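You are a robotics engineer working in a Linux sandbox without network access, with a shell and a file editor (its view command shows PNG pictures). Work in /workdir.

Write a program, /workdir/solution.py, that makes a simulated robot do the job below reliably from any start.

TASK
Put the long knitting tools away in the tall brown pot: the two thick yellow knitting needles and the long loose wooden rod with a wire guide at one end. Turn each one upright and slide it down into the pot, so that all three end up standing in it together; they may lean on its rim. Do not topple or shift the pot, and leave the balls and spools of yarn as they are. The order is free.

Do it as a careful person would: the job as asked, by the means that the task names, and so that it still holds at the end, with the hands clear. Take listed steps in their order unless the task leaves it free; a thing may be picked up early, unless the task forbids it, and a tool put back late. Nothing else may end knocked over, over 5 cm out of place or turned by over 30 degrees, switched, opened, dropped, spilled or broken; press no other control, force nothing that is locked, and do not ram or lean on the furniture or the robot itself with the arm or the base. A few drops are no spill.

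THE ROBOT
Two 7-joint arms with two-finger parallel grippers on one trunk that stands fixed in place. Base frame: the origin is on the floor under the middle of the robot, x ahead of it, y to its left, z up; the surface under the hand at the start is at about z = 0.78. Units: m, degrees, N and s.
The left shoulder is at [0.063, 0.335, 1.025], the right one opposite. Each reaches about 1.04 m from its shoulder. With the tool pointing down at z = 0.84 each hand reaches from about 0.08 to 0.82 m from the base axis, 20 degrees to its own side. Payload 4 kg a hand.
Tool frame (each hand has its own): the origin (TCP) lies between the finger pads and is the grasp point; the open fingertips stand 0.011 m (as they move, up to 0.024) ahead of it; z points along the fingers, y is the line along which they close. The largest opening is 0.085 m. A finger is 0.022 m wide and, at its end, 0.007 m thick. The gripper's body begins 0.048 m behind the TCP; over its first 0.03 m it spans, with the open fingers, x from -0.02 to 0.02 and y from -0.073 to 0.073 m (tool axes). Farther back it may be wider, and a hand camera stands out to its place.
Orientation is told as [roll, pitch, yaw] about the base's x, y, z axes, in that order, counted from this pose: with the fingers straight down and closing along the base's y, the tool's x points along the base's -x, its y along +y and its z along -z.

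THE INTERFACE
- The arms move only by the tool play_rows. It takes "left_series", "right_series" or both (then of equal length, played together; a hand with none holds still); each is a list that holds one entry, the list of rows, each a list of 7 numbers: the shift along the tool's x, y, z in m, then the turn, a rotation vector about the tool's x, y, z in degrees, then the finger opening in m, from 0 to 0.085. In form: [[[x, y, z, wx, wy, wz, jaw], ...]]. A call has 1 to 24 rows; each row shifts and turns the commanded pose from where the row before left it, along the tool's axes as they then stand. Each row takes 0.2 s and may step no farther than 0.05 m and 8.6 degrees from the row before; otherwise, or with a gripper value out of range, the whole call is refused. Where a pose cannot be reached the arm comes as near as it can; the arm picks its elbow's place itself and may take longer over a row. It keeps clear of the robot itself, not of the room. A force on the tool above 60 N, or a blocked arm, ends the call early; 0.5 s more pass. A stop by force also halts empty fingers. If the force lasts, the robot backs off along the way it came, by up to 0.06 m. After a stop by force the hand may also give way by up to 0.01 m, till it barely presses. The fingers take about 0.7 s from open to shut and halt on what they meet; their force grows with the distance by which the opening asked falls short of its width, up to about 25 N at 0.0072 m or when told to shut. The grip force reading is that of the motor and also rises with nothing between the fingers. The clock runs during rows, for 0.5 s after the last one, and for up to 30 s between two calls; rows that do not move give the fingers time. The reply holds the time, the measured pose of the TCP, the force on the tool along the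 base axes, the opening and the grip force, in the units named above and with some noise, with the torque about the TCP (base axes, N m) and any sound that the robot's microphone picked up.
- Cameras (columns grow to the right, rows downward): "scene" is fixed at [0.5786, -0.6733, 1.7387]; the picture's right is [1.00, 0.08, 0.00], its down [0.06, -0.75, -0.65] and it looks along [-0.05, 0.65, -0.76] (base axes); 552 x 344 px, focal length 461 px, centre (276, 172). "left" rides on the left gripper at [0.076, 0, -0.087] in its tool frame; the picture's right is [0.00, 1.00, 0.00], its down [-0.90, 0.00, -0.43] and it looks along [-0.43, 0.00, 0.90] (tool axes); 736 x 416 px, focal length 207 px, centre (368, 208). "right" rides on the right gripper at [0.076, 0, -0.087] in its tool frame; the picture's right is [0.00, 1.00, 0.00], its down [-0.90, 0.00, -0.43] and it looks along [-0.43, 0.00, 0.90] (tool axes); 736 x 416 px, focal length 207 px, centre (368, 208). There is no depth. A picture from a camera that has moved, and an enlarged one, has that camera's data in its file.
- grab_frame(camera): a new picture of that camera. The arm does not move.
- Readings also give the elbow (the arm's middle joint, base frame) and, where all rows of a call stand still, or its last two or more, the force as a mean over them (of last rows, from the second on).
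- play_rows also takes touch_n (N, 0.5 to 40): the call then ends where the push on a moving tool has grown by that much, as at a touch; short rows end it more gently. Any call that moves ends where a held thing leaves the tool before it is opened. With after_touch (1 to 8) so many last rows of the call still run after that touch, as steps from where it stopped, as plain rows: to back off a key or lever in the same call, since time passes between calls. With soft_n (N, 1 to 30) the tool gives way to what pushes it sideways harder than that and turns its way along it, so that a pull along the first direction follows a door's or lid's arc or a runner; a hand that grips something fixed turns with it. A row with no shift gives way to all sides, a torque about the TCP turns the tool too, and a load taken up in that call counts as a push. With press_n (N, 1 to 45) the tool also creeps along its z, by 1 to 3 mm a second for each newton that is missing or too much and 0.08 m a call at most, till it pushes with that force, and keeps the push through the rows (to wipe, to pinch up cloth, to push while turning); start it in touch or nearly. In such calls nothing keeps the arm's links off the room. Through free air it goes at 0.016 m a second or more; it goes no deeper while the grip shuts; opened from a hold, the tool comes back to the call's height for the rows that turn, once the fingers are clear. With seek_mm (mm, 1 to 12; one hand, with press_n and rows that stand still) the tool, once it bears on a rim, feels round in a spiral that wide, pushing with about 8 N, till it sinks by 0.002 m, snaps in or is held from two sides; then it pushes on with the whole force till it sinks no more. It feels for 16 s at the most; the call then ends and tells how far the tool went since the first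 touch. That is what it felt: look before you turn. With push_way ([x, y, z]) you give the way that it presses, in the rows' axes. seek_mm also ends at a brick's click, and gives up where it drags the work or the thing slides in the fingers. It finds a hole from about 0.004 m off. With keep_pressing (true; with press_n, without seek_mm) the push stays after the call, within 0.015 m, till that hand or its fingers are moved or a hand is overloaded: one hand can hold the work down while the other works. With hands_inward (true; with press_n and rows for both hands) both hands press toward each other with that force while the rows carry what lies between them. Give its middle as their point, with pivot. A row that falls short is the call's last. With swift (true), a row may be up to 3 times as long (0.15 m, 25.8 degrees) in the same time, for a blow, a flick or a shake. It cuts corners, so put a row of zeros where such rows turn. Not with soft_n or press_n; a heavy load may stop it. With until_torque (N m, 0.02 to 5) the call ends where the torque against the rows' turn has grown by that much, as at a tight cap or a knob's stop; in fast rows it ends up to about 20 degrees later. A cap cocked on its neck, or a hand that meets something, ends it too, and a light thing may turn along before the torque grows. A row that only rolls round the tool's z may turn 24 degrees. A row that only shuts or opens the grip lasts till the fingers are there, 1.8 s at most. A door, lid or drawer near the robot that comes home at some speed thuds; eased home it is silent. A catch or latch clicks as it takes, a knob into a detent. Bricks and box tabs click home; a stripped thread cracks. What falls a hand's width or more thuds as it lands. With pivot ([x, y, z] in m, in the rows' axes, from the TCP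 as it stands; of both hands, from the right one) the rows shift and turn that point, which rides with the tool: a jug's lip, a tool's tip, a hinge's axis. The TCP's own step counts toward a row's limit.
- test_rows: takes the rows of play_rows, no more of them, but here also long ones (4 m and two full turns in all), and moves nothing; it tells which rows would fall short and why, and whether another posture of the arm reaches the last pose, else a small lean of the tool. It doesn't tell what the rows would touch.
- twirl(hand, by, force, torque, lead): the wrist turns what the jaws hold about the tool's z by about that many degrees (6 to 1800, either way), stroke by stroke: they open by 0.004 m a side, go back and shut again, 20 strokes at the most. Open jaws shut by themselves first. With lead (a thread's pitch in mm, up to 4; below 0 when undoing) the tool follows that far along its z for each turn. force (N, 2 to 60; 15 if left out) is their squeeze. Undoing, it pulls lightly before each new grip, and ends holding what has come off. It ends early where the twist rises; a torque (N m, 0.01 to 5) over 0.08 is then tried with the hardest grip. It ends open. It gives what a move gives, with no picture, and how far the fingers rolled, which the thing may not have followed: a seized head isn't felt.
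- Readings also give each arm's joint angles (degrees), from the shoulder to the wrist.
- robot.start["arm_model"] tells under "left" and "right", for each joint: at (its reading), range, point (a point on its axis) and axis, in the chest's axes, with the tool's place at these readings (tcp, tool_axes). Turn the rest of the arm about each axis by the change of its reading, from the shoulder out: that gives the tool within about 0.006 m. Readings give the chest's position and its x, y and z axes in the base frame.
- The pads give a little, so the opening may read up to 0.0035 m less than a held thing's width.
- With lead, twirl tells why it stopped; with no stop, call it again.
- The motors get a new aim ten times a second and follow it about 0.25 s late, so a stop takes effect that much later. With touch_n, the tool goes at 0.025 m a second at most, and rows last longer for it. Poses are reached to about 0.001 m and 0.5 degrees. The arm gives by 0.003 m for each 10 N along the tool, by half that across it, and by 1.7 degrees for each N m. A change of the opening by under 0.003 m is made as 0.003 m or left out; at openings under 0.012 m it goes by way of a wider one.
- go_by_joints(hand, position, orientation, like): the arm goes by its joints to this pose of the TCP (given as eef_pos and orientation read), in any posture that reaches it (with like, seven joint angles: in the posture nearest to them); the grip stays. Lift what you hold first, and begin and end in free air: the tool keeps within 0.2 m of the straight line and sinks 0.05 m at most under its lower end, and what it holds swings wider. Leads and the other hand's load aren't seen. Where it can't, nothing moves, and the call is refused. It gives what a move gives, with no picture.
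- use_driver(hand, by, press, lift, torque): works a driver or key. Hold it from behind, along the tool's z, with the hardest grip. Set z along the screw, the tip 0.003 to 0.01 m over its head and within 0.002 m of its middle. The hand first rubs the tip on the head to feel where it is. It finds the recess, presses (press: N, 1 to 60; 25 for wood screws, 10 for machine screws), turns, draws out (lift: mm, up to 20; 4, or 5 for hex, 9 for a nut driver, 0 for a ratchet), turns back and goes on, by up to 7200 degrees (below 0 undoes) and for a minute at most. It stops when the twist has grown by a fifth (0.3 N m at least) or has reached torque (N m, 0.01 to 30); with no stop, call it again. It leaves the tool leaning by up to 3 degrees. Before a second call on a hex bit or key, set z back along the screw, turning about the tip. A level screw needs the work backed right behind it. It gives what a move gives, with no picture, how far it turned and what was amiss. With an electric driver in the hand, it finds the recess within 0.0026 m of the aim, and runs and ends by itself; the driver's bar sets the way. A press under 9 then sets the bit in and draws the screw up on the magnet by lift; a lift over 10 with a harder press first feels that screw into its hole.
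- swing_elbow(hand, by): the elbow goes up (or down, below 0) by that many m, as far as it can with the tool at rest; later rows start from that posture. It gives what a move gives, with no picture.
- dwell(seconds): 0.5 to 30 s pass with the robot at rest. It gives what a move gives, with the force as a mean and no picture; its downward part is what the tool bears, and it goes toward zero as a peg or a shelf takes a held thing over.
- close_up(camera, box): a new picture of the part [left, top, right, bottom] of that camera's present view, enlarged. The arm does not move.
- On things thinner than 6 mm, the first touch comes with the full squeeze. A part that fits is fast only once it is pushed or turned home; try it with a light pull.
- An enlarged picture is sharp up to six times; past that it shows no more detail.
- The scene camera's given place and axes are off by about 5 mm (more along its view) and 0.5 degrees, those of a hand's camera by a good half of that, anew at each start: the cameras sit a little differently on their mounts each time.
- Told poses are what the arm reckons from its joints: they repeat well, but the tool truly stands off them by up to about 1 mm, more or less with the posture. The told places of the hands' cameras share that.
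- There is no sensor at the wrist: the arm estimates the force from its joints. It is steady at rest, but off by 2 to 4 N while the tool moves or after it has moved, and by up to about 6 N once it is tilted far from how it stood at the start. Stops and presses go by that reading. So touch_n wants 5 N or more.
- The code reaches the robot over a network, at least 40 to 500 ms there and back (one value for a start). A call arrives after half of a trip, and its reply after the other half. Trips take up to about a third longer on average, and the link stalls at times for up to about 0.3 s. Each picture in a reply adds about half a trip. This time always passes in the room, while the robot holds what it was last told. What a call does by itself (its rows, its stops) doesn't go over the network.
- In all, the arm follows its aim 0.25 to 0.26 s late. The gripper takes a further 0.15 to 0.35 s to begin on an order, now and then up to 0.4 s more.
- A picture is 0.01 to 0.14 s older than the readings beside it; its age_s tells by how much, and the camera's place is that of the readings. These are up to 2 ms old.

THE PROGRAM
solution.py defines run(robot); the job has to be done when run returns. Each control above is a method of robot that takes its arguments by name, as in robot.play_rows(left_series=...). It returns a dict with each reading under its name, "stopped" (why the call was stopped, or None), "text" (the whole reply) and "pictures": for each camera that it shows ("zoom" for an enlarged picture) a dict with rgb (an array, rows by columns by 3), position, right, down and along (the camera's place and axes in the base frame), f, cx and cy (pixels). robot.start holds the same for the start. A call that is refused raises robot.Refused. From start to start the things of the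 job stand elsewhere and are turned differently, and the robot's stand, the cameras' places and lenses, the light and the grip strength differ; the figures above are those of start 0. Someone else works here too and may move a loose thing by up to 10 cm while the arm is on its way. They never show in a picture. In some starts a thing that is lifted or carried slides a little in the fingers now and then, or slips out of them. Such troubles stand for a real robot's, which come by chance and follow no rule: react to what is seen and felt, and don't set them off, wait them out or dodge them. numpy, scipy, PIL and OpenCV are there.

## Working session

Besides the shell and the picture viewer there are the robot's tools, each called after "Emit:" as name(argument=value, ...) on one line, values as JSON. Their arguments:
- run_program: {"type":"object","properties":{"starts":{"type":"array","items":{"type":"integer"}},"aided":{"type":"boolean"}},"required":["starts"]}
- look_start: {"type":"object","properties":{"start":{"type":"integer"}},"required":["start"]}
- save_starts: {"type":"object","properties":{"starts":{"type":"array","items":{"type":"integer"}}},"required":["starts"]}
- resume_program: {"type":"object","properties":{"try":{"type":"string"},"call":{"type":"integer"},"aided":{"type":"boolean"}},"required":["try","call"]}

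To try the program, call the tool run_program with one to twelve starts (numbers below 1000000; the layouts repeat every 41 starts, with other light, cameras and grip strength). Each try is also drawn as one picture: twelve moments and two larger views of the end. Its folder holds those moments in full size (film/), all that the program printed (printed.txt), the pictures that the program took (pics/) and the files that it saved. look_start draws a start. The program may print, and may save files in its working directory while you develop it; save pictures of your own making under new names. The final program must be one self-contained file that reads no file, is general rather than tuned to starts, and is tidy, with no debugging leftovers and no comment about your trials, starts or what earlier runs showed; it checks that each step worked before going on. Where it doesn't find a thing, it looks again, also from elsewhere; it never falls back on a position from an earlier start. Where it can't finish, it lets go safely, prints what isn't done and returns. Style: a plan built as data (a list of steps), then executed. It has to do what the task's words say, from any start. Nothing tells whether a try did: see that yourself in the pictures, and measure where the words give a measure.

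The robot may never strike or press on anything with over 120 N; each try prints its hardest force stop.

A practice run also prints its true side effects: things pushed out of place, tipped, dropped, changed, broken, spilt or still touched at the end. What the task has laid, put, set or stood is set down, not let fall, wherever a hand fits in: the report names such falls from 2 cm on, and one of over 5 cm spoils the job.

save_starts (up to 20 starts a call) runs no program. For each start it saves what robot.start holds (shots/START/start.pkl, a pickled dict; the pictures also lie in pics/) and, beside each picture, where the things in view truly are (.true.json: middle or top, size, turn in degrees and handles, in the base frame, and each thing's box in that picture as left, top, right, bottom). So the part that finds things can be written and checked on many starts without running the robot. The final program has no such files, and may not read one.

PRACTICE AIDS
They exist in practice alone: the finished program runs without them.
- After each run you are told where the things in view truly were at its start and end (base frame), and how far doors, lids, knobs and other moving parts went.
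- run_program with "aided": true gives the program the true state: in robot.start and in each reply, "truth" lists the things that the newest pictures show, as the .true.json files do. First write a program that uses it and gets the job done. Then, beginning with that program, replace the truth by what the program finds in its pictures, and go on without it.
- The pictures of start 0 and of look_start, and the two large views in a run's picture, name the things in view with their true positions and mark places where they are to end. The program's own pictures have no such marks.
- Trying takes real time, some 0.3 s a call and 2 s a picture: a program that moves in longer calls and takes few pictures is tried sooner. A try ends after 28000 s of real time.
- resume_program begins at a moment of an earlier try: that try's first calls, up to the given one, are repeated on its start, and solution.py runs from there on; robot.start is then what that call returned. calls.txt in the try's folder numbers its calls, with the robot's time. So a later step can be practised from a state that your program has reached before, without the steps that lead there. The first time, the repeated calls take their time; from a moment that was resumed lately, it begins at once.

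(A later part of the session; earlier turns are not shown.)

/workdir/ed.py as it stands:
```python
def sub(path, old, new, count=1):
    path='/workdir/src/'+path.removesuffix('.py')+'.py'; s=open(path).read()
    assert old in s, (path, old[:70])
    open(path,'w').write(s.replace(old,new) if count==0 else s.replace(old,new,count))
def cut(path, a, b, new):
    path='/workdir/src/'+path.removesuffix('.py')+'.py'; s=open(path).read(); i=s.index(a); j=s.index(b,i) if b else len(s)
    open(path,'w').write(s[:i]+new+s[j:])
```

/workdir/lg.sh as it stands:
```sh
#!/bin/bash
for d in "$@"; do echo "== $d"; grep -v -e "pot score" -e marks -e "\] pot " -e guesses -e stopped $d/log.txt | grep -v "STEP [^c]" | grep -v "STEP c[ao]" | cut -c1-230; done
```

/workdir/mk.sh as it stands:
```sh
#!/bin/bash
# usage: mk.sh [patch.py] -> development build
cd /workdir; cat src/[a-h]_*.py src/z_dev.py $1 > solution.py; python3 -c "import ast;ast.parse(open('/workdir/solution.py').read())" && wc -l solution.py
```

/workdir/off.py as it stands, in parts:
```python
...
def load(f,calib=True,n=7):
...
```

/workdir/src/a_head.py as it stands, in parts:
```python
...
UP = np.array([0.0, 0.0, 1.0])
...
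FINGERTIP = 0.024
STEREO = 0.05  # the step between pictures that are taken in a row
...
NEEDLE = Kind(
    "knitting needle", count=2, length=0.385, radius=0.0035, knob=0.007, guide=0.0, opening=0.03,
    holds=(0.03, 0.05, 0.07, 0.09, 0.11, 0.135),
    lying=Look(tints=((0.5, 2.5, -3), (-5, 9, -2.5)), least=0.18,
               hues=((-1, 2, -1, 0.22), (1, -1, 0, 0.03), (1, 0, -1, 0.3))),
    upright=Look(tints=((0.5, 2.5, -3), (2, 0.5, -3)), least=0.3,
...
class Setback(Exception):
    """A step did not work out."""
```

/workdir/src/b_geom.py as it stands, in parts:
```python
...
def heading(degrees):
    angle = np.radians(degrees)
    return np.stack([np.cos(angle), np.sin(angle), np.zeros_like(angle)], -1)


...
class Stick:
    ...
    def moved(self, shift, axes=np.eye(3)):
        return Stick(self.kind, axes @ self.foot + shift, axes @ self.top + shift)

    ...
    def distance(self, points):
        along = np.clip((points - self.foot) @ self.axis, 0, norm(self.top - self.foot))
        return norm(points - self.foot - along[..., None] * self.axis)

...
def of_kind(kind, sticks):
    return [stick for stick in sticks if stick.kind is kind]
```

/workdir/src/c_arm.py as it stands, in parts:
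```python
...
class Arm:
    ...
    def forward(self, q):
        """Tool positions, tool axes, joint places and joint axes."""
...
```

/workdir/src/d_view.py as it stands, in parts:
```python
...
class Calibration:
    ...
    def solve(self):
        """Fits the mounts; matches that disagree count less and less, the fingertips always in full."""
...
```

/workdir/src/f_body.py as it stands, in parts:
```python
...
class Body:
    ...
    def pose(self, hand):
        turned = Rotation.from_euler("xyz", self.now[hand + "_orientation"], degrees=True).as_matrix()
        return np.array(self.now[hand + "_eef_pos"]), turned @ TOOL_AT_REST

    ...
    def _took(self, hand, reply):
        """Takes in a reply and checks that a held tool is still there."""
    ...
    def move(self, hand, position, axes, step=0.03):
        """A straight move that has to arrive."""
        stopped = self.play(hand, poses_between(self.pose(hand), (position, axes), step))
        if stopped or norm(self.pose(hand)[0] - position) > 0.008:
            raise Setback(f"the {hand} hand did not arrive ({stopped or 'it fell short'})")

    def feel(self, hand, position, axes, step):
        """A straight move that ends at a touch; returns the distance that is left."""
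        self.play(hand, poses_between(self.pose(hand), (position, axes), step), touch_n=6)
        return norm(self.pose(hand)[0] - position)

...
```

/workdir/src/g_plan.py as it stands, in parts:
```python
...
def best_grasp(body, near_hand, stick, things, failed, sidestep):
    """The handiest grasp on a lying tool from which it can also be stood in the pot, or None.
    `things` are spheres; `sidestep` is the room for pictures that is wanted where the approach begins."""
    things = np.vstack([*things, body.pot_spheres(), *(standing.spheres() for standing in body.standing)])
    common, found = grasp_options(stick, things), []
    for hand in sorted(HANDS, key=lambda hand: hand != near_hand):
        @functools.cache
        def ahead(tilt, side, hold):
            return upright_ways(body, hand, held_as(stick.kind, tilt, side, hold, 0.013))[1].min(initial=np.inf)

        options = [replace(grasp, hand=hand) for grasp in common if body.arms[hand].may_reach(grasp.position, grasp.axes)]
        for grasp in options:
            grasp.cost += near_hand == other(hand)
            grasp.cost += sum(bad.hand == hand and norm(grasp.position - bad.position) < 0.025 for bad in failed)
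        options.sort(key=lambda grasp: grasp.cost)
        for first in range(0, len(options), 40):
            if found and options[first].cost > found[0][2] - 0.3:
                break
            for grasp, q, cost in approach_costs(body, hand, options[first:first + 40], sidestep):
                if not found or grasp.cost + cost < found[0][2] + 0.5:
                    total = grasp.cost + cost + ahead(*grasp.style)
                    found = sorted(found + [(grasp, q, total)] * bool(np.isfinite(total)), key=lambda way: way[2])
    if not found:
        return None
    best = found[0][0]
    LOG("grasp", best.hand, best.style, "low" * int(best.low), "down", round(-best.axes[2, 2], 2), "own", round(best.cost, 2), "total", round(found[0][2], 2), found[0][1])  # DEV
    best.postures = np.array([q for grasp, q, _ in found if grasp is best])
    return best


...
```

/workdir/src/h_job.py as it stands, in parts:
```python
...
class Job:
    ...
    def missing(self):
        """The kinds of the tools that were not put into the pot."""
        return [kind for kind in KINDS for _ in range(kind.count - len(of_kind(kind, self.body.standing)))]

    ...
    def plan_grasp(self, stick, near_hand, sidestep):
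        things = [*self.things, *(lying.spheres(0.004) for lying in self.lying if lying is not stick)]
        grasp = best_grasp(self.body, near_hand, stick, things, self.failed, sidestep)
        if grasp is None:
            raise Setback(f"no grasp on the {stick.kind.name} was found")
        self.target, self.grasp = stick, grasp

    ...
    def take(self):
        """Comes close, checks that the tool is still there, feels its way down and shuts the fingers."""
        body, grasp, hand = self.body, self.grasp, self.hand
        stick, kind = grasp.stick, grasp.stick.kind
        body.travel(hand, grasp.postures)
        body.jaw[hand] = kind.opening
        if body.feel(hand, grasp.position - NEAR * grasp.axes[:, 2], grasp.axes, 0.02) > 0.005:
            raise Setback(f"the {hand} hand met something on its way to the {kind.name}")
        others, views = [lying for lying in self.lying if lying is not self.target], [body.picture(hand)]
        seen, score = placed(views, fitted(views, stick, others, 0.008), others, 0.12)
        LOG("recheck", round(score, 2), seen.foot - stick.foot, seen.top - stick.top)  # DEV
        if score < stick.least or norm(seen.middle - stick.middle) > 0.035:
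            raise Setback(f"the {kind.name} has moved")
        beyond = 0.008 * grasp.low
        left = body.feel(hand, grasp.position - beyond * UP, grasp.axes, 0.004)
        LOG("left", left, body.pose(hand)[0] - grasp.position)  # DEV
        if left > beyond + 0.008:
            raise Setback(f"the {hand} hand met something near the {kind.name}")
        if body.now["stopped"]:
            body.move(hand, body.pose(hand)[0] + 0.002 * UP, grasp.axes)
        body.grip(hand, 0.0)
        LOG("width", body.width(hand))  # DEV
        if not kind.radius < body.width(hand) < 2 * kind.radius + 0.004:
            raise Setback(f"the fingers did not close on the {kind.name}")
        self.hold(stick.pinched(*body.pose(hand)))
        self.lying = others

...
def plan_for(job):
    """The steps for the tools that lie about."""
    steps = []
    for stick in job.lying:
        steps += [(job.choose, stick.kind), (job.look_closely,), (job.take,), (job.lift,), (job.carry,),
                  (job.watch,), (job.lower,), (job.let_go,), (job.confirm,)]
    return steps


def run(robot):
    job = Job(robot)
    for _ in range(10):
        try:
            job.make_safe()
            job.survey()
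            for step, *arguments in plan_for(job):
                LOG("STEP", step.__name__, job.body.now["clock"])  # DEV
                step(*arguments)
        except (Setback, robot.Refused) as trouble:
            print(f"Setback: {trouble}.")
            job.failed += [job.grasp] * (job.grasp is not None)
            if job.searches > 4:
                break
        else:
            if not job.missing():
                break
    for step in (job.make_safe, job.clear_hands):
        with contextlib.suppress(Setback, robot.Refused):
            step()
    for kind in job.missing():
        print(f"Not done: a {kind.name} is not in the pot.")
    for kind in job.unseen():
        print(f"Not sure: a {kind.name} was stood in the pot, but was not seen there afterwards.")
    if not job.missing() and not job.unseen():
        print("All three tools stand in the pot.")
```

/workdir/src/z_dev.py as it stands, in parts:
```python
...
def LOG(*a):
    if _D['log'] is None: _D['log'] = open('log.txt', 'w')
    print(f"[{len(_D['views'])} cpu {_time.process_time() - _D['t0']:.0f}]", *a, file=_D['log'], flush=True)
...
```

```bash
cd /workdir && cat > pf1.py <<'E'
def PATCH(job):
    body = job.body
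    seed = int(np.asarray(body.robot.start["pictures"]["left"]["rgb"]).astype(np.int64).sum()) % 100000
    dice = np.random.default_rng(seed)
    names = FAULTS
    fault = names[seed % len(names)]
    which = int(dice.integers(0, 3)) if WHICH is None else WHICH
    LOG("FAULT", fault, which); print("FAULT", fault, which)
    state = dict(done=False)
    def due():
        if not state['done'] and len(body.standing) == which:
            state['done'] = True; LOG("FAULT NOW", fault, body.now['clock']); return True
    def drop(hand):
        row = lambda w: [0, 0, 0, 0, 0, 0, w]
        body.robot.play_rows(**{hand + "_series": [[row(0.03)] * 3]})
        body._took(hand, body.robot.play_rows(**{hand + "_series": [[row(0.0)] * 4]}))
    def after(name, action):
        old = getattr(job, name)
        def new(*a):
            r = old(*a)
            if due(): action()
            return r
        new.__name__ = name; setattr(job, name, new)
    shift = dice.uniform(0.04, 0.1) * heading(dice.uniform(0, 360))
    if fault == 'lift': after('lift', lambda: drop(job.hand))
    if fault == 'hover': after('carry', lambda: drop(job.hand))
    if fault == 'carry':
        old = body._piece
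        def piece(hand, a, b):
            old(hand, a, b)
            if body.load[hand] is not None and due(): drop(hand)
        body._piece = piece
    if fault == 'pot':
        def act():
            body.pot = body.pot + shift; body.standing = [s.moved(shift) for s in body.standing]; LOG('shift', shift)
        after('lift', act)
    if fault == 'target':
        def act():
            job.grasp.position = job.grasp.position + shift; job.grasp.stick = job.grasp.stick.moved(shift)
            arm = body.arms[job.hand]; p, a, _, _ = arm.forward(job.grasp.postures)
            job.grasp.postures = arm.solve(p + shift, a, job.grasp.postures)[0]; LOG('shift', shift)
        after('look_closely', act)
    if fault == 'early':
        def act():
            new = job.target.moved(shift); job.lying = [new if s is job.target else s for s in job.lying]
            job.plan_grasp(new, None, STEREO); LOG('shift', shift)
        after('choose', act)
E
cat > pfa.py <<'E'
FAULTS=['lift','hover','carry','carry']; WHICH=None
E
./mk.sh "pf1.py pfa.py"
```

```text
1797 solution.py
```

Emit:
run_program(starts=[41,42,43,44,45,46,47,48], aided=true)

```text
start 41: the program ran to its end; ended at 639 s after 385 calls; force stops 0; side effects: none; picture: runs/018_start41/film.png
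truly, at the start (base frame, m): thick knitting needle middle [0.864, 0.018, 0.862], turned 137.0 degrees; needle pot middle [0.44, -0.16, 0.88], turned -90.0 degrees; thick knitting needle middle [0.837, -0.003, 0.844], turned -48.0 degrees; thread-guide mast middle [0.326, 0.084, 0.785], turned -65.0 degrees; ball of ladder ribbon middle [0.613, 0.104, 0.833], turned 75.0 degrees
truly, at the end (base frame, m): thick knitting needle middle [0.475, -0.167, 0.98], turned -38.0 degrees; needle pot middle [0.44, -0.16, 0.88], turned -90.0 degrees; thick knitting needle middle [0.411, -0.177, 0.975], turned 90.0 degrees; thread-guide mast middle [0.43, -0.144, 0.937], turned 11.0 degrees; lever of the button press middle [0.543, 0.732, 1.087], turned to -0.0 degrees (shut 0.0, open 62.0)
truly, parts that move: kitchen scale tare button slides from 0 (shut) to 2 (open) mm: -0 at the start, -0 to -0 on the way, -0 at the end; lever of the button press turns from 0 (shut) to 62 (open) degrees: -0 at the start, -0 to -0 on the way, -0 at the end; row key of the counter slides from 0 (shut) to 2 (open) mm: -0 at the start, -0 to -0 on the way, -0 at the end
FAULT lift 0
Setback: the knitting needle slipped out of the right hand.
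Setback: the right hand met something near the knitting needle.
Setback: the right hand met something near the knitting needle.
REFUSED left [-10.77    34.2778 -15.9175  79.2721 -51.9449  91.5291  29.0612] [ -4.44    59.8556 -21.3351  77.3442 -68.8897  95.0582  40.0223]
REFUSED left [ -7.605   47.0667 -18.6263  78.3082 -60.4173  93.2937  34.5418] [ -4.44    59.8556 -21.3351  77.3442 -68.8897  95.0582  40.0223]
Setback: the right hand met something near the knitting needle.
All three tools stand in the pot.

start 42: the program ran to its end; ended at 415 s after 249 calls; force stops 0; side effects: none; picture: runs/018_start42/film.png
truly, at the start (base frame, m): thick knitting needle middle [0.914, 0.018, 0.862], turned 137.0 degrees; needle pot middle [0.49, -0.16, 0.88], turned -90.0 degrees; thick knitting needle middle [0.887, -0.003, 0.844], turned -48.0 degrees; thread-guide mast middle [0.376, 0.084, 0.785], turned -65.0 degrees
truly, at the end (base frame, m): thick knitting needle middle [0.523, -0.172, 0.978], turned -126.0 degrees; needle pot middle [0.49, -0.16, 0.88], turned -90.0 degrees; thick knitting needle middle [0.454, -0.158, 0.98], turned 103.0 degrees; thread-guide mast middle [0.481, -0.143, 0.938], turned 12.0 degrees
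truly, parts that move: kitchen scale tare button slides from 0 (shut) to 2 (open) mm: -0 at the start, -0 to -0 on the way, -0 at the end; lever of the button press turns from 0 (shut) to 62 (open) degrees: -0 at the start, -0 to -0 on the way, -0 at the end; row key of the counter slides from 0 (shut) to 2 (open) mm: -0 at the start, -0 to -0 on the way, -0 at the end
FAULT lift 1
Setback: the knitting needle slipped out of the right hand.
REFUSED left [-15.5   7.1  -3.   90.8 -42.4  86.8  65.9] [ -6.5104  50.4784 -15.4983 100.8288 -84.8944  86.6521  57.3085]
REFUSED left [-11.0052  28.7892  -9.2492  95.8144 -63.6472  86.726   61.6042] [ -6.5104  50.4784 -15.4983 100.8288 -84.8944  86.6521  57.3085]
REFUSED left [ -8.7578  39.6338 -12.3738  98.3216 -74.2708  86.6891  59.4563] [ -6.5104  50.4784 -15.4983 100.8288 -84.8944  86.6521  57.3085]
All three tools stand in the pot.

start 43: the program ran to its end; ended at 425 s after 243 calls; force stops 0; side effects: none; picture: runs/018_start43/film.png
truly, at the start (base frame, m): thick knitting needle middle [0.864, 0.018, 0.862], turned 137.0 degrees; needle pot middle [0.44, -0.16, 0.88], turned -90.0 degrees; thick knitting needle middle [0.837, -0.003, 0.844], turned -48.0 degrees; thread-guide mast middle [0.326, 0.084, 0.785], turned -65.0 degrees; ball of ladder ribbon middle [0.613, 0.104, 0.833], turned 75.0 degrees
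truly, at the end (base frame, m): thick knitting needle middle [0.468, -0.183, 0.98], turned 121.0 degrees; needle pot middle [0.44, -0.16, 0.88], turned -90.0 degrees; thick knitting needle middle [0.429, -0.192, 0.975], turned 51.0 degrees; thread-guide mast middle [0.442, -0.134, 0.942], turned -20.0 degrees; lever of the button press middle [0.543, 0.732, 1.087], turned to -0.0 degrees (shut 0.0, open 62.0)
truly, parts that move: kitchen scale tare button slides from 0 (shut) to 2 (open) mm: -0 at the start, -0 to -0 on the way, -0 at the end; lever of the button press turns from 0 (shut) to 62 (open) degrees: -0 at the start, -0 to -0 on the way, -0 at the end
FAULT carry 0
Setback: the knitting needle slipped out of the right hand.
All three tools stand in the pot.

start 44: the program ran to its end; ended at 674 s after 440 calls; force stops 0; side effects: none; picture: runs/018_start44/film.png
truly, at the start (base frame, m): thick knitting needle middle [0.864, 0.018, 0.862], turned 137.0 degrees; needle pot middle [0.44, -0.16, 0.88], turned -90.0 degrees; thick knitting needle middle [0.837, -0.003, 0.844], turned -48.0 degrees; thread-guide mast middle [0.326, 0.084, 0.785], turned -65.0 degrees; ball of ladder ribbon middle [0.613, 0.104, 0.833], turned 75.0 degrees; spool of waxed cord middle [0.645, 0.206, 0.815], turned 153.0 degrees
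truly, at the end (base frame, m): thick knitting needle middle [0.475, -0.166, 0.979], turned -82.0 degrees; needle pot middle [0.44, -0.16, 0.88], turned -90.0 degrees; thick knitting needle middle [0.837, -0.009, 0.845], turned 95.0 degrees; thread-guide mast middle [0.409, -0.177, 0.944], turned 9.0 degrees
truly, parts that move: kitchen scale tare button slides from 0 (shut) to 2 (open) mm: -0 at the start, -0 to -0 on the way, -0 at the end; lever of the button press turns from 0 (shut) to 62 (open) degrees: -0 at the start, -0 to -0 on the way, -0 at the end
FAULT lift 0
Setback: the knitting needle slipped out of the right hand.
Setback: not all of the tools were found.
Setback: the knitting needle has moved.
REFUSED left [-10.5209  34.2503 -15.7474  79.392  -51.9771  91.5137  29.0551] [ -4.2417  59.7007 -21.2947  77.7839 -69.0541  94.8274  40.3101]
REFUSED left [ -7.3813  46.9755 -18.5211  78.588  -60.5156  93.1705  34.6826] [ -4.2417  59.7007 -21.2947  77.7839 -69.0541  94.8274  40.3101]
Setback: not all of the tools were found.
Setback: not all of the tools were found.
REFUSED left [  1.1516  32.8908 -11.9192  68.7279 -42.7775  95.3265 -14.1288] [  0.1032  71.3815 -29.0383  50.6559 -59.655  104.0531  23.0423]
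REFUSED left [  0.6274  52.1361 -20.4788  59.6919 -51.2163  99.6898   4.4567] [  0.1032  71.3815 -29.0383  50.6559 -59.655  104.0531  23.0423]
REFUSED left [  0.3653  61.7588 -24.7586  55.1739 -55.4356 101.8714  13.7495] [  0.1032  71.3815 -29.0383  50.6559 -59.655  104.0531  23.0423]
Setback: no grasp on the knitting needle was found.
REFUSED left [-16.7099  32.5322 -12.834   83.5996 -56.1348  93.8082  33.6874] [ -4.8198  58.2643 -20.768   81.3992 -70.4696  93.4165  42.6747]
REFUSED left [-10.7649  45.3983 -16.801   82.4994 -63.3022  93.6123  38.181 ] [ -4.8198  58.2643 -20.768   81.3992 -70.4696  93.4165  42.6747]
REFUSED left [ -0.7941  35.6348  -7.0243  75.9568 -52.3989  93.4842  45.0907] [ -0.7883  69.1696 -27.3486  55.7136 -61.2979 102.1683  26.1814]
REFUSED left [ -0.7912  52.4022 -17.1865  65.8352 -56.8484  97.8262  35.636 ] [ -0.7883  69.1696 -27.3486  55.7136 -61.2979 102.1683  26.1814]
Setback: no grasp on the knitting needle was found.
REFUSED left [-17.2996  27.0363  -9.6802  94.9476 -60.002   90.8892  58.1173] [ -5.2993  56.8725 -20.1603  84.8952 -72.0041  92.1784  45.0346]
REFUSED left [-11.2995  41.9544 -14.9202  89.9214 -66.0031  91.5338  51.576 ] [ -5.2993  56.8725 -20.1603  84.8952 -72.0041  92.1784  45.0346]
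Setback: no grasp on the knitting needle was found.
REFUSED left [-12.4444  32.4367  -8.4956  81.7459 -55.3662  95.1136  31.4732] [ -3.3888  61.1733 -21.5912  73.9918 -67.9325  96.4273  37.9465]
REFUSED left [ -7.9166  46.805  -15.0434  77.8688 -61.6494  95.7705  34.7099] [ -3.3888  61.1733 -21.5912  73.9918 -67.9325  96.4273  37.9465]
Setback: no grasp on the knitting needle was found.
Not done: a knitting needle is not in the pot.

start 45: the program ran to its end; ended at 448 s after 247 calls; force stops 0; side effects: none; picture: runs/018_start45/film.png
truly, at the start (base frame, m): thick knitting needle middle [0.864, 0.018, 0.862], turned 137.0 degrees; needle pot middle [0.44, -0.16, 0.88], turned -90.0 degrees; thick knitting needle middle [0.837, -0.003, 0.844], turned -48.0 degrees; thread-guide mast middle [0.326, 0.084, 0.785], turned -65.0 degrees; ball of ladder ribbon middle [0.613, 0.104, 0.833], turned 75.0 degrees
truly, at the end (base frame, m): thick knitting needle middle [0.467, -0.184, 0.98], turned -113.0 degrees; needle pot middle [0.44, -0.16, 0.88], turned -90.0 degrees; thick knitting needle middle [0.406, -0.17, 0.979], turned 59.0 degrees; thread-guide mast middle [0.418, -0.147, 0.937], turned 8.0 degrees; lever of the button press middle [0.543, 0.732, 1.087], turned to -0.0 degrees (shut 0.0, open 62.0)
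truly, parts that move: kitchen scale tare button slides from 0 (shut) to 2 (open) mm: -0 at the start, -0 to -0 on the way, -0 at the end; lever of the button press turns from 0 (shut) to 62 (open) degrees: -0 at the start, -0 to -0 on the way, -0 at the end
FAULT carry 1
Setback: the knitting needle slipped out of the right hand.
REFUSED left [ -9.5819  33.8663 -12.1343  83.0041 -55.2751  91.3765  52.1276] [ -3.9638  60.6327 -21.4687  75.3082 -68.3503  95.8531  38.7552]
REFUSED left [ -6.7728  47.2495 -16.8015  79.1562 -61.8127  93.6148  45.4414] [ -3.9638  60.6327 -21.4687  75.3082 -68.3503  95.8531  38.7552]
All three tools stand in the pot.

start 46: the program ran to its end; ended at 457 s after 238 calls; force stops 0; side effects: none; picture: runs/018_start46/film.png
truly, at the start (base frame, m): thick knitting needle middle [0.864, 0.018, 0.862], turned 137.0 degrees; needle pot middle [0.44, -0.16, 0.88], turned -90.0 degrees; thick knitting needle middle [0.837, -0.003, 0.844], turned -48.0 degrees; thread-guide mast middle [0.326, 0.084, 0.785], turned -65.0 degrees; ball of ladder ribbon middle [0.613, 0.104, 0.833], turned 75.0 degrees
truly, at the end (base frame, m): thick knitting needle middle [0.467, -0.184, 0.979], turned -113.0 degrees; needle pot middle [0.44, -0.16, 0.88], turned -90.0 degrees; thick knitting needle middle [0.413, -0.183, 0.978], turned 71.0 degrees; thread-guide mast middle [0.429, -0.142, 0.94], turned 35.0 degrees
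truly, parts that move: kitchen scale tare button slides from 0 (shut) to 2 (open) mm: -0 at the start, -0 to -0 on the way, -0 at the end; lever of the button press turns from 0 (shut) to 62 (open) degrees: -0 at the start, -0 to -0 on the way, -0 at the end
FAULT lift 2
Setback: the wooden rod slipped out of the left hand.
All three tools stand in the pot.

start 47: the program ran to its end; ended at 463 s after 243 calls; force stops 0; side effects: none; picture: runs/018_start47/film.png
truly, at the start (base frame, m): thick knitting needle middle [0.864, 0.018, 0.862], turned 137.0 degrees; needle pot middle [0.44, -0.16, 0.88], turned -90.0 degrees; thick knitting needle middle [0.837, -0.003, 0.844], turned -48.0 degrees; thread-guide mast middle [0.326, 0.084, 0.785], turned -65.0 degrees
truly, at the end (base frame, m): thick knitting needle middle [0.468, -0.182, 0.979], turned -114.0 degrees; needle pot middle [0.44, -0.16, 0.88], turned -90.0 degrees; thick knitting needle middle [0.405, -0.155, 0.98], turned 66.0 degrees; thread-guide mast middle [0.45, -0.136, 0.942], turned 173.0 degrees
truly, parts that move: kitchen scale tare button slides from 0 (shut) to 2 (open) mm: -0 at the start, -0 to -0 on the way, -0 at the end; lever of the button press turns from 0 (shut) to 62 (open) degrees: -0 at the start, -0 to -0 on the way, -0 at the end
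FAULT lift 2
Setback: the wooden rod slipped out of the left hand.
All three tools stand in the pot.

start 48: the program ran to its end; ended at 434 s after 245 calls; force stops 0; side effects: none; picture: runs/018_start48/film.png
truly, at the start (base frame, m): thick knitting needle middle [0.864, 0.018, 0.862], turned 137.0 degrees; needle pot middle [0.44, -0.16, 0.88], turned -90.0 degrees; thick knitting needle middle [0.837, -0.003, 0.844], turned -48.0 degrees; thread-guide mast middle [0.326, 0.084, 0.785], turned -65.0 degrees; ball of ladder ribbon middle [0.613, 0.104, 0.833], turned 75.0 degrees
truly, at the end (base frame, m): thick knitting needle middle [0.475, -0.169, 0.98], turned 120.0 degrees; needle pot middle [0.44, -0.16, 0.88], turned -90.0 degrees; thick knitting needle middle [0.407, -0.171, 0.976], turned 45.0 degrees; thread-guide mast middle [0.441, -0.142, 0.94], turned 7.0 degrees; lever of the button press middle [0.543, 0.732, 1.087], turned to -0.0 degrees (shut 0.0, open 62.0)
truly, parts that move: kitchen scale tare button slides from 0 (shut) to 2 (open) mm: -0 at the start, -0 to -0 on the way, -0 at the end; lever of the button press turns from 0 (shut) to 62 (open) degrees: -0 at the start, -0 to -0 on the way, -0 at the end; row key of the counter slides from 0 (shut) to 2 (open) mm: -0 at the start, -0 to -0 on the way, -0 at the end
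FAULT carry 0
Setback: the knitting needle slipped out of the right hand.
All three tools stand in the pot.
```

```bash
cd /workdir && ./lg.sh runs/018_start44 | cut -c1-260; grep -v -e "pot score" -e "\] pot " -e guesses -e marks runs/018_start41/log.txt | cut -c1-250 | grep -v STEP | head -70
```

```text
== runs/018_start44
[0 cpu 0] FAULT lift 0
[6 cpu 11] lying <kni foot [1.001 0.162 0.867] top [ 0.733 -0.113  0.86 ] h -134 el -1> <kni foot [ 0.688 -0.102  0.798] top [0.995 0.108 0.895] h 34 el 15> <woo foot [0.475 0.141 0.791] top [0.185 0.005 0.793] h -155 el 0>
[6 cpu 11] STEP choose 19.9
[6 cpu 16] grasp right (35, 1, 0.05)  down 0.81 own 0.39 total 0.63 [ 12.4838  35.0347  10.0131  81.4434 -43.4804  42.8903  67.2096]
[9 cpu 19] close <kni foot [ 0.727 -0.119  0.854] top [0.995 0.156 0.866] h 46 el 2> <kni foot [ 0.677 -0.106  0.784] top [0.983 0.099 0.892] h 34 el 16>
[9 cpu 23] grasp right (35, 1, 0.03)  down 0.8 own 0.45 total 0.51 [  6.5733  32.5808   4.1129  87.6698 -43.786   39.2351  71.9248]
[10 cpu 24] recheck 0.7 [-0.0012  0.0011 -0.    ] [ 0.0001 -0.0001  0.    ]
[10 cpu 24] left 0.0007185980735717973 [ 0.0002  0.0005 -0.0004]
[10 cpu 24] width 0.0067
[10 cpu 24] FAULT NOW lift 68.0
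[10 cpu 24] SETBACK the knitting needle slipped out of the right hand
[14 cpu 30] lying <kni foot [0.995 0.094 0.897] top [ 0.675 -0.099  0.807] h -149 el -14> <woo foot [0.474 0.138 0.793] top [0.182 0.004 0.792] h -155 el -0>
[17 cpu 31] standing [0, 0]
[17 cpu 31] SETBACK not all of the tools were found
[21 cpu 39] lying <kni foot [0.998 0.094 0.899] top [ 0.678 -0.096  0.805] h -149 el -14> <kni foot [0.971 0.089 0.906] top [ 0.663 -0.105  0.785] h -148 el -18> <woo foot [0.476 0.141 0.793] top [0.185 0.005 0.792] h -155 el -0>
[24 cpu 40] standing [0, 0]
[24 cpu 40] STEP choose 142.3
[24 cpu 45] grasp right (35, 1, 0.09)  down 0.58 own 0.98 total 1.28 [  3.2486  35.199    9.7506  96.019  -80.958   49.8     87.1425]
[27 cpu 47] close <kni foot [ 0.669 -0.104  0.797] top [0.983 0.098 0.886] h 33 el 13> <kni foot [ 0.679 -0.117  0.845] top [0.998 0.089 0.899] h 33 el 8>
[27 cpu 50] grasp right (25, 1, 0.135)  down 0.71 own 1.63 total 2.26 [  6.3569  45.0279  11.4601  72.1272 -60.6527  57.992   62.5526]
[28 cpu 50] recheck 0.0 [-0. -0. -0.] [0. 0. 0.]
[28 cpu 50] SETBACK the knitting needle has moved
[32 cpu 54] lying <kni foot [0.993 0.095 0.901] top [ 0.686 -0.11   0.796] h -146 el -16> <woo foot [0.479 0.142 0.791] top [0.188 0.006 0.792] h -155 el 0>
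[35 cpu 54] standing [0, 0]
[35 cpu 54] SETBACK not all of the tools were found
[39 cpu 58] lying <kni foot [0.993 0.091 0.897] top [ 0.674 -0.098  0.798] h -149 el -15> <woo foot [0.475 0.141 0.79 ] top [0.184 0.004 0.791] h -155 el 0>
[42 cpu 59] standing [0, 0]
[42 cpu 59] SETBACK not all of the tools were found
[46 cpu 63] lying <kni foot [0.997 0.095 0.899] top [ 0.677 -0.097  0.806] h -149 el -14> <woo foot [0.475 0.14  0.793] top [0.185 0.003 0.794] h -155 el 0>
[49 cpu 64] standing [0, 0]
[49 cpu 64] STEP choose 279.4
[49 cpu 69] grasp right (35, 1, 0.07)  down 0.59 own 0.58 total 0.85 [  3.0921  33.7153  11.4025  98.7931 -81.1228  51.3846  88.8559]
[52 cpu 70] close <kni foot [ 0.685 -0.095  0.808] top [1.001 0.112 0.876] h 33 el 10>
[52 cpu 73] SETBACK no grasp on the knitting needle was found
[56 cpu 77] lying <kni foot [0.989 0.101 0.895] top [ 0.676 -0.098  0.795] h -148 el -15> <woo foot [0.476 0.14  0.792] top [0.185 0.005 0.792] h -155 el -0>
[59 cpu 78] standing [0, 0]
[59 cpu 78] STEP choose 332.8
[59 cpu 81] grasp left (25, -1, 0.11)  down 0.75 own 0.69 total 1.16 [48.6744 49.056   2.3827 60.4491 42.5436 57.394  79.497 ]
[62 cpu 82] close <kni foot [0.98  0.093 0.886] top [ 0.666 -0.106  0.789] h -148 el -15>
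[62 cpu 84] grasp right (12, 1, 0.03) low down 0.89 own 3.95 total 4.58 [ 27.754   29.8638  18.5465  93.9514 -31.014   35.581   40.941 ]
[63 cpu 84] recheck 0.81 [-0.0088 -0.0024 -0.0023] [-0.0088 -0.0023 -0.0023]
[63 cpu 84] left 0.011883942482699035 [-0.0034 -0.0016  0.0033]
[63 cpu 84] width 0.0067
[66 cpu 86] held <kni foot [ 0.446 -0.155  1.025] top [ 0.434 -0.174  1.408] h -123 el 87> [ 0.0035  0.0067 -0.0101] [-0.007  -0.012  -0.0107]
[66 cpu 86] way in [-0.022  0.006  0.785] [ 0.002 -0.002  0.98 ] [0.0305 0.     0.98  ] room 0.011196491498017241 0.005 0.022440525312785002
[67 cpu 86] glance 0.87 [-0. -0.  0.] [ 0.0009  0.0016 -0.    ]
[68 cpu 86] glance 0.88 [-0.0004 -0.0015  0.0035] [-0.0003 -0.0011  0.0025]
[68 cpu 86] down [-0.0228  0.0088  0.7868]
[72 cpu 87] standing <kni foot [ 0.426 -0.153  0.797] top [ 0.523 -0.176  1.168] h -13 el 75> [1, 0]
[72 cpu 87] STEP choose 428.0
[72 cpu 89] grasp left (0, -1, 0.04) low down 1.0 own 2.19 total 3.18 [ 85.6246  12.4591  28.2063 112.8376  -6.9796  56.337  100.9052]
[75 cpu 89] close <woo foot [0.48  0.147 0.787] top [0.189 0.011 0.785] h -155 el -0>
[75 cpu 91] grasp left (0, -1, 0.04) low down 1.0 own 2.18 total 2.97 [ 81.8956  12.3962  24.6171 114.0438  -5.9798  54.7749 100.4741]
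[76 cpu 91] recheck 0.88 [-0.0001  0.0003  0.    ] [ 0.0002 -0.0003 -0.    ]
[76 cpu 91] left 0.0064990600651228195 [-0.0009  0.0005 -0.0016]
[76 cpu 91] width 0.0127
[79 cpu 92] held <woo foot [ 0.443 -0.17   1.036] top [ 0.442 -0.156  1.356] h 93 el 88> [ 0.0001 -0.0091  0.0011] [-0.0001  0.0052 -0.0001]
[79 cpu 93] way in [-0.018 -0.014  0.785] [-0.014 -0.006  0.98 ] [-0.0138 -0.0147  0.98  ] room 0.009869097093184873 0.005 0.026220292102617164
[80 cpu 93] glance 0.43 [ 0.0001 -0.0004  0.0025] [0.0001 0.0007 0.0035]
[81 cpu 93] glance 0.81 [-0.0001  0.0004 -0.0035] [-0.0001 -0.0011 -0.0025]
[81 cpu 93] down [-0.0193 -0.0178  0.7815]
[85 cpu 94] standing <kni foot [ 0.423 -0.151  0.794] top [ 0.525 -0.175  1.164] h -13 el 74> <woo foot [ 0.422 -0.173  0.787] top [ 0.417 -0.176  1.108] h -146 el 89> [1, 1]
[89 cpu 97] lying <kni foot [ 0.678 -0.097  0.799] top [1.    0.088 0.898] h 30 el 15>
[92 cpu 100] standing <kni foot [ 0.427 -0.155  0.803] top [ 0.528 -0.177  1.173] h -12 el 74> <woo foot [ 0.419 -0.177  0.793] top [ 0.414 -0.176  1.114] h 170 el 89> [1, 1]
[92 cpu 100] STEP choose 548.7
[92 cpu 113] SETBACK no grasp on the knitting needle was found
[96 cpu 115] lying <kni foot [1.002 0.089 0.898] top [ 0.68  -0.093  0.795] h -151 el -16>
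[99 cpu 118] standing <kni foot [ 0.427 -0.153  0.8  ] top [ 0.527 -0.178  1.17 ] h -14 el 74> <woo foot [ 0.423 -0.174  0.793] top [ 0.414 -0.178  1.114] h -160 el 88> [1, 1]
[99 cpu 118] STEP choose 600.7
[99 cpu 131] SETBACK no grasp on the knitting needle was found
[103 cpu 133] lying <kni foot [0.999 0.086 0.897] top [ 0.678 -0.098  0.796] h -150 el -15>
[106 cpu 137] standing <kni foot [ 0.426 -0.156  0.803] top [ 0.528 -0.179  1.172] h -13 el 74> <woo foot [ 0.417 -0.18   0.793] top [ 0.417 -0.174  1.114] h 95 el 89> [1, 1]
[106 cpu 137] STEP choose 650.7
[106 cpu 149] SETBACK no grasp on the knitting needle was found
[106 cpu 149] END 673.8
[0 cpu 0] FAULT lift 0
[6 cpu 11] lying <kni foot [0.998 0.156 0.867] top [ 0.731 -0.12   0.856] h -134 el -2> <kni foot [0.996 0.104 0.895] top [ 0.688 -0.103  0.796] h -146 el -15> <woo foot [0.476 0.143 0.788] top [0.185 0.008 0.787] h -155 el -0>
[6 cpu 14] grasp right (35, 1, 0.05)  down 0.8 own 0.39 total 0.63 [  5.6073  34.7046   0.4361  83.1657 -38.4842  39.195   66.0457]
[9 cpu 17] close <kni foot [ 0.729 -0.123  0.854] top [0.995 0.153 0.867] h 46 el 2> <kni foot [ 0.68  -0.109  0.79 ] top [0.987 0.098 0.893] h 34 el 16>
[9 cpu 21] grasp right (35, 1, 0.03)  down 0.8 own 0.45 total 0.52 [  2.4263  32.814   -1.6617  87.3267 -39.4921  37.8711  69.4483]
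[10 cpu 21] recheck 0.73 [0.0027 0.0016 0.0001] [0.0019 0.0023 0.0001]
[10 cpu 21] left 0.0007639157058627628 [ 0.0007  0.0001 -0.0004]
[10 cpu 21] width 0.0068
[10 cpu 21] FAULT NOW lift 67.8
[10 cpu 21] SETBACK the knitting needle slipped out of the right hand
[14 cpu 29] lying <kni foot [0.98  0.123 0.894] top [ 0.707 -0.126  0.791] h -138 el -15> <kni foot [0.95  0.101 0.891] top [ 0.71  -0.178  0.781] h -131 el -17> <woo foot [0.477 0.143 0.789] top [0.185 0.009 0.788] h -155 el -0>
[17 cpu 29] standing [0, 0]
[17 cpu 31] grasp right (25, 1, 0.07)  down 0.75 own 1.64 total 2.08 [  0.1424  35.6486   5.3016  91.7056 -59.8147  41.4283  95.6521]
[20 cpu 34] close <kni foot [ 0.698 -0.134  0.79 ] top [0.973 0.114 0.891] h 42 el 15> <kni foot [ 0.709 -0.179  0.78 ] top [0.949 0.1   0.891] h 49 el 17>
[20 cpu 38] grasp right (35, 1, 0.07)  down 0.62 own 1.54 total 1.69 [ -6.7468  35.9866   3.1362 100.8062 -80.9162  44.2805 121.3145]
[21 cpu 38] recheck 0.8 [-0.0004  0.0003 -0.    ] [ 0.0003 -0.0002  0.    ]
[21 cpu 38] stopped right 143.4 stopped in row 14 (right hand): the force on the tool changed by as much as was asked; the commanded pose now lies on the row's line, as far along as  [0.5, -1.8, 1.8]
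[21 cpu 38] left 0.013699310060806439 [-0.0064 -0.0081  0.0091]
[21 cpu 38] SETBACK the right hand met something near the knitting needle
[25 cpu 43] lying <kni foot [0.982 0.124 0.891] top [ 0.707 -0.125  0.793] h -138 el -15> <kni foot [0.949 0.101 0.891] top [ 0.709 -0.178  0.781] h -131 el -17> <woo foot [0.475 0.143 0.789] top [0.184 0.009 0.787] h -155 el -0>
[28 cpu 43] standing [0, 0]
[28 cpu 46] grasp right (35, 1, 0.07)  down 0.62 own 2.56 total 2.88 [ -6.6602  36.105    3.1239 100.4653 -80.5518  44.326  120.9481]
[31 cpu 47] close <kni foot [ 0.7   -0.132  0.792] top [0.976 0.116 0.892] h 42 el 15> <kni foot [ 0.708 -0.18   0.782] top [0.948 0.099 0.891] h 49 el 17>
[31 cpu 52] grasp right (45, 1, 0.05)  down 0.46 own 2.68 total 2.78 [-19.3145  43.0844   0.2676  95.4458 -78.8967  62.4582 119.9485]
[32 cpu 52] recheck 0.79 [ 0.0001 -0.0001 -0.    ] [ 0.0003 -0.0002 -0.0001]
[32 cpu 52] stopped right 221.5 stopped in row 14 (right hand): the force on the tool changed by as much as was asked; the commanded pose now lies on the row's line, as far along as  [1.3, -3.0, 0.0]
[32 cpu 52] left 0.01389174693431026 [-0.0054 -0.0112  0.0063]
[32 cpu 52] SETBACK the right hand met something near the knitting needle
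[36 cpu 56] lying <kni foot [0.979 0.121 0.89 ] top [ 0.704 -0.128  0.792] h -138 el -15> <kni foot [0.949 0.1   0.891] top [ 0.709 -0.178  0.78 ] h -131 el -17> <woo foot [0.477 0.145 0.789] top [0.185 0.01  0.789] h -155 el -0>
[39 cpu 57] standing [0, 0]
[39 cpu 59] grasp right (35, 1, 0.07)  down 0.62 own 2.53 total 2.96 [ -6.7415  36.0437   3.0949 100.8385 -81.1602  44.3192 121.5577]
[42 cpu 60] close <kni foot [0.978 0.117 0.891] top [ 0.702 -0.13   0.791] h -138 el -15> <kni foot [ 0.71  -0.178  0.782] top [0.95  0.1   0.893] h 49 el 17>
[42 cpu 64] grasp right (35, 1, 0.07)  down 0.62 own 2.56 total 2.59 [ -8.2821  36.1503   0.7318 100.4878 -79.8832  43.0512 120.8445]
[43 cpu 64] recheck 0.79 [-0.0024 -0.0017 -0.0009] [-0.0019 -0.0021 -0.0009]
[43 cpu 64] stopped right 297.4 stopped in row 15 (right hand): the force on the tool changed by as much as was asked; the commanded pose now lies on the row's line, as far along as  [1.1, 0.1, 3.1]
[43 cpu 64] left 0.011281924471582348 [-0.0047 -0.0063  0.0081]
[43 cpu 64] SETBACK the right hand met something near the knitting needle
[47 cpu 69] lying <kni foot [0.982 0.123 0.893] top [ 0.707 -0.126  0.792] h -138 el -15> <kni foot [0.951 0.102 0.892] top [ 0.711 -0.177  0.782] h -131 el -17> <woo foot [0.476 0.144 0.788] top [0.185 0.008 0.789] h -155 el 0>
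[50 cpu 70] standing [0, 0]
[50 cpu 72] grasp right (12, 1, 0.09) low down 0.86 own 2.65 total 3.52 [ -0.1709  50.6682   2.7012  50.8458 -33.6179  72.2826  60.0856]
[53 cpu 73] close <kni foot [ 0.7   -0.132  0.791] top [0.975 0.116 0.889] h 42 el 15> <kni foot [ 0.708 -0.179  0.78 ] top [0.949 0.1   0.888] h 49 el 16>
[53 cpu 77] grasp right (35, 1, 0.11) low down 0.47 own 3.14 total 3.95 [-18.1674  66.164  -10.4533  39.2613 -51.7666  86.2516  65.0153]
[54 cpu 77] recheck 0.75 [-0.0008  0.0004  0.0006] [-0.0002  0.0001  0.0002]
[54 cpu 77] stopped right 372.8 stopped in row 15 (right hand): the force on the tool changed by as much as was asked; the commanded pose now lies on the row's line, as far along as  [0.9, -2.5, 1.6]
[54 cpu 77] left 0.013607235145473741 [-0.0014 -0.0102  0.0009]
[54 cpu 77] width 0.0068
[57 cpu 78] held <kni foot [ 0.448 -0.149  1.022] top [ 0.437 -0.168  1.405] h -119 el 87> [ 0.0066  0.0119 -0.0128] [-0.0042 -0.0077 -0.0135]
[57 cpu 78] way in [-0.014  0.014  0.785] [-0.002 -0.002  0.98 ] [ 0.0287 -0.0104  0.98  ] room 0.014201010126776673 0.005 0.026551428486299815
[58 cpu 78] glance 0.89 [-0.0003 -0.0006 -0.    ] [-0.0004 -0.0006 -0.    ]
[59 cpu 79] glance 0.9 [0.0006 0.001  0.0006] [-0.0006 -0.001  -0.0006]
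[59 cpu 79] stopped right 420.1 stopped in row 13 (right hand): the force on the tool changed by as much as was asked; the commanded pose now lies on the row's line, as far along as  [-0.2, -2.1, 0.5]
[59 cpu 79] down [-0.0142  0.0124  0.784 ]
[63 cpu 79] standing <kni foot [ 0.427 -0.151  0.794] top [ 0.517 -0.2    1.164] h -28 el 75> [1, 0]
[63 cpu 82] grasp right (35, -1, 0.07)  down 0.58 own 1.77 total 2.22 [-11.8689  42.6596  -1.6205  81.0221 -63.6753  61.1228 -96.0305]
[66 cpu 83] close <kni foot [0.979 0.114 0.892] top [ 0.699 -0.128  0.791] h -139 el -15>
[66 cpu 86] grasp right (35, -1, 0.135)  down 0.49 own 1.97 total 2.43 [  -9.6673   57.1474   -1.9109   57.817   -63.7374   71.8385 -111.5753]
[67 cpu 86] recheck 0.9 [0.0109 0.0095 0.004 ] [0.0109 0.0095 0.004 ]
[67 cpu 86] left 0.0015794722120630223 [ 0.0012 -0.0003 -0.001 ]
[67 cpu 86] width 0.0068
[70 cpu 87] held <kni foot [ 0.444 -0.164  1.024] top [ 0.429 -0.154  1.408] h 146 el 87> [ 0.0041 -0.0027 -0.0112] [-0.0103  0.006  -0.0116]
[70 cpu 88] way in [0.01  0.022 0.785] [0.006 0.018 0.98 ] [-0.0046 -0.0042  0.98  ] room 0.009026334038989725 0.0038669718845090128 0.01988714080729404
[71 cpu 88] glance 0.8 [-0.0002  0.      0.003 ] [ 0.0002 -0.0002  0.003 ]
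[72 cpu 88] glance 0.86 [-0.     -0.0003  0.0095] [-0.0014  0.0006  0.0085]
[72 cpu 88] stopped right 516.9 stopped in row 15 (right hand): the force on the tool changed by as much as was asked; the commanded pose now lies on the row's line, as far along as  [0.2, -1.2, 1.4]
[72 cpu 88] down [0.0089 0.0221 0.7798]
[76 cpu 89] standing <kni foot [ 0.428 -0.149  0.8  ] top [ 0.518 -0.198  1.17 ] h -28 el 74> <kni foot [ 0.448 -0.136  0.8  ] top [ 0.36  -0.171  1.172] h -159 el 76> [2, 0]
[76 cpu 92] grasp left (0, 1, 0.04) low down 1.0 own 1.91 total 3.13 [ 62.396   11.8741   0.9084 112.9744  -0.5069  55.1742 -86.1239]
[79 cpu 93] close <woo foot [0.189 0.012 0.79 ] top [0.48  0.147 0.787] h 25 el -0>
[79 cpu 95] grasp left (0, 1, 0.04) low down 1.0 own 1.83 total 2.53 [ 58.972   11.843   -1.7366 112.9474  -0.1101  55.2559 -85.4519]
[80 cpu 95] recheck 0.84 [-0.003  -0.0006  0.    ] [-0.0028 -0.0011  0.    ]
```

View /workdir/runs/018_start44/film.png

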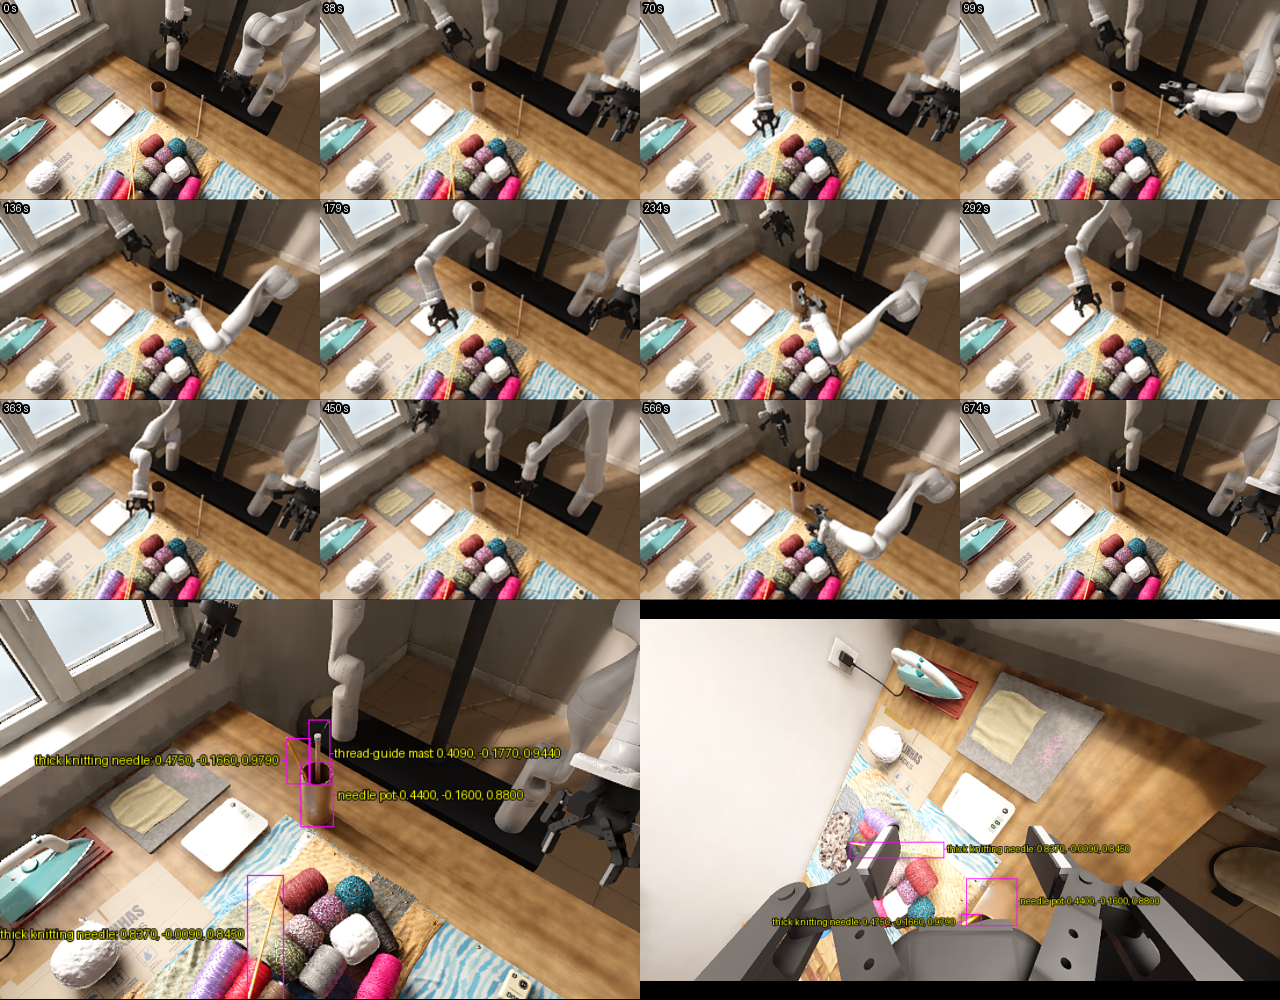

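```bash
cd /workdir && python3 - <<'E'
from ed import *
sub('h_job','''        beyond = 0.008 * grasp.low
        left = body.feel(hand, grasp.position - beyond * UP, grasp.axes, 0.004)
        LOG("left", left, body.pose(hand)[0] - grasp.position)  # DEV
        if left > beyond + 0.008:
            raise Setback(f"the {hand} hand met something near the {kind.name}")
        if body.now["stopped"]:
            body.move(hand, body.pose(hand)[0] + 0.002 * UP, grasp.axes)
''','''        body.feel(hand, grasp.position - 0.008 * grasp.low * UP, grasp.axes, 0.004)
        LOG("left", body.pose(hand)[0] - grasp.position, stick.distance(body.pose(hand)[0]))  # DEV
        if stick.distance(body.pose(hand)[0]) > FINGERTIP + 0.004 * grasp.low:
            raise Setback(f"the {hand} hand met something near the {kind.name}")
        if body.now["stopped"]:
            body.move(hand, body.pose(hand)[0] + 0.002 * UP, grasp.axes)
''')
sub('h_job','''    """The steps for the tools that lie about."""
    steps = []
    for stick in job.lying:
''','''    """The steps for the tools that lie about. The rod waits while a needle may still turn up under another."""
    needles, steps = of_kind(NEEDLE, job.lying), []
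    for stick in needles if 0 < len(needles) < job.missing().count(NEEDLE) else job.lying:
''')
sub('h_job','for _ in range(10):','for _ in range(12):')
sub('g_plan','grasp.cost += sum(bad.hand','grasp.cost += 1.5 * sum(bad.hand')
E
grep -h "\] left " runs/01[678]_*/log.txt | awk '{print $5,$6,$7,$8,$9}' | sort -g | tail -12
cat > pfa.py <<'E'
FAULTS=['hover','pot','target','early']; WHICH=None
E
sed -i 's/fault = names\[seed % len(names)\]/fault = names[int(dice.integers(0, len(names)))]/' pf1.py
./mk.sh "pf1.py pfa.py"
```

```text
0.005614368515541694 [-0.0009 -0.001 -0.0026] 
0.006215408899801423 [-0.0017 -0.0001 -0.002 ]
0.0064990600651228195 [-0.0009 0.0005 -0.0016] 
0.0066335748397200345 [ 0. -0.0002 -0.0014]
0.008499070158094145 [-0.0009 -0.0062 -0.0022] 
0.011281924471582348 [-0.0047 -0.0063 0.0081] 
0.011883942482699035 [-0.0034 -0.0016 0.0033] 
0.01327560552166678 [-0.0045 -0.0069 0.0024] 
0.013607235145473741 [-0.0014 -0.0102 0.0009] 
0.013699310060806439 [-0.0064 -0.0081 0.0091] 
0.01389174693431026 [-0.0054 -0.0112 0.0063] 
0.024839325626093707 [-0.0069 -0.0096 0.0138] 
1796 solution.py
```

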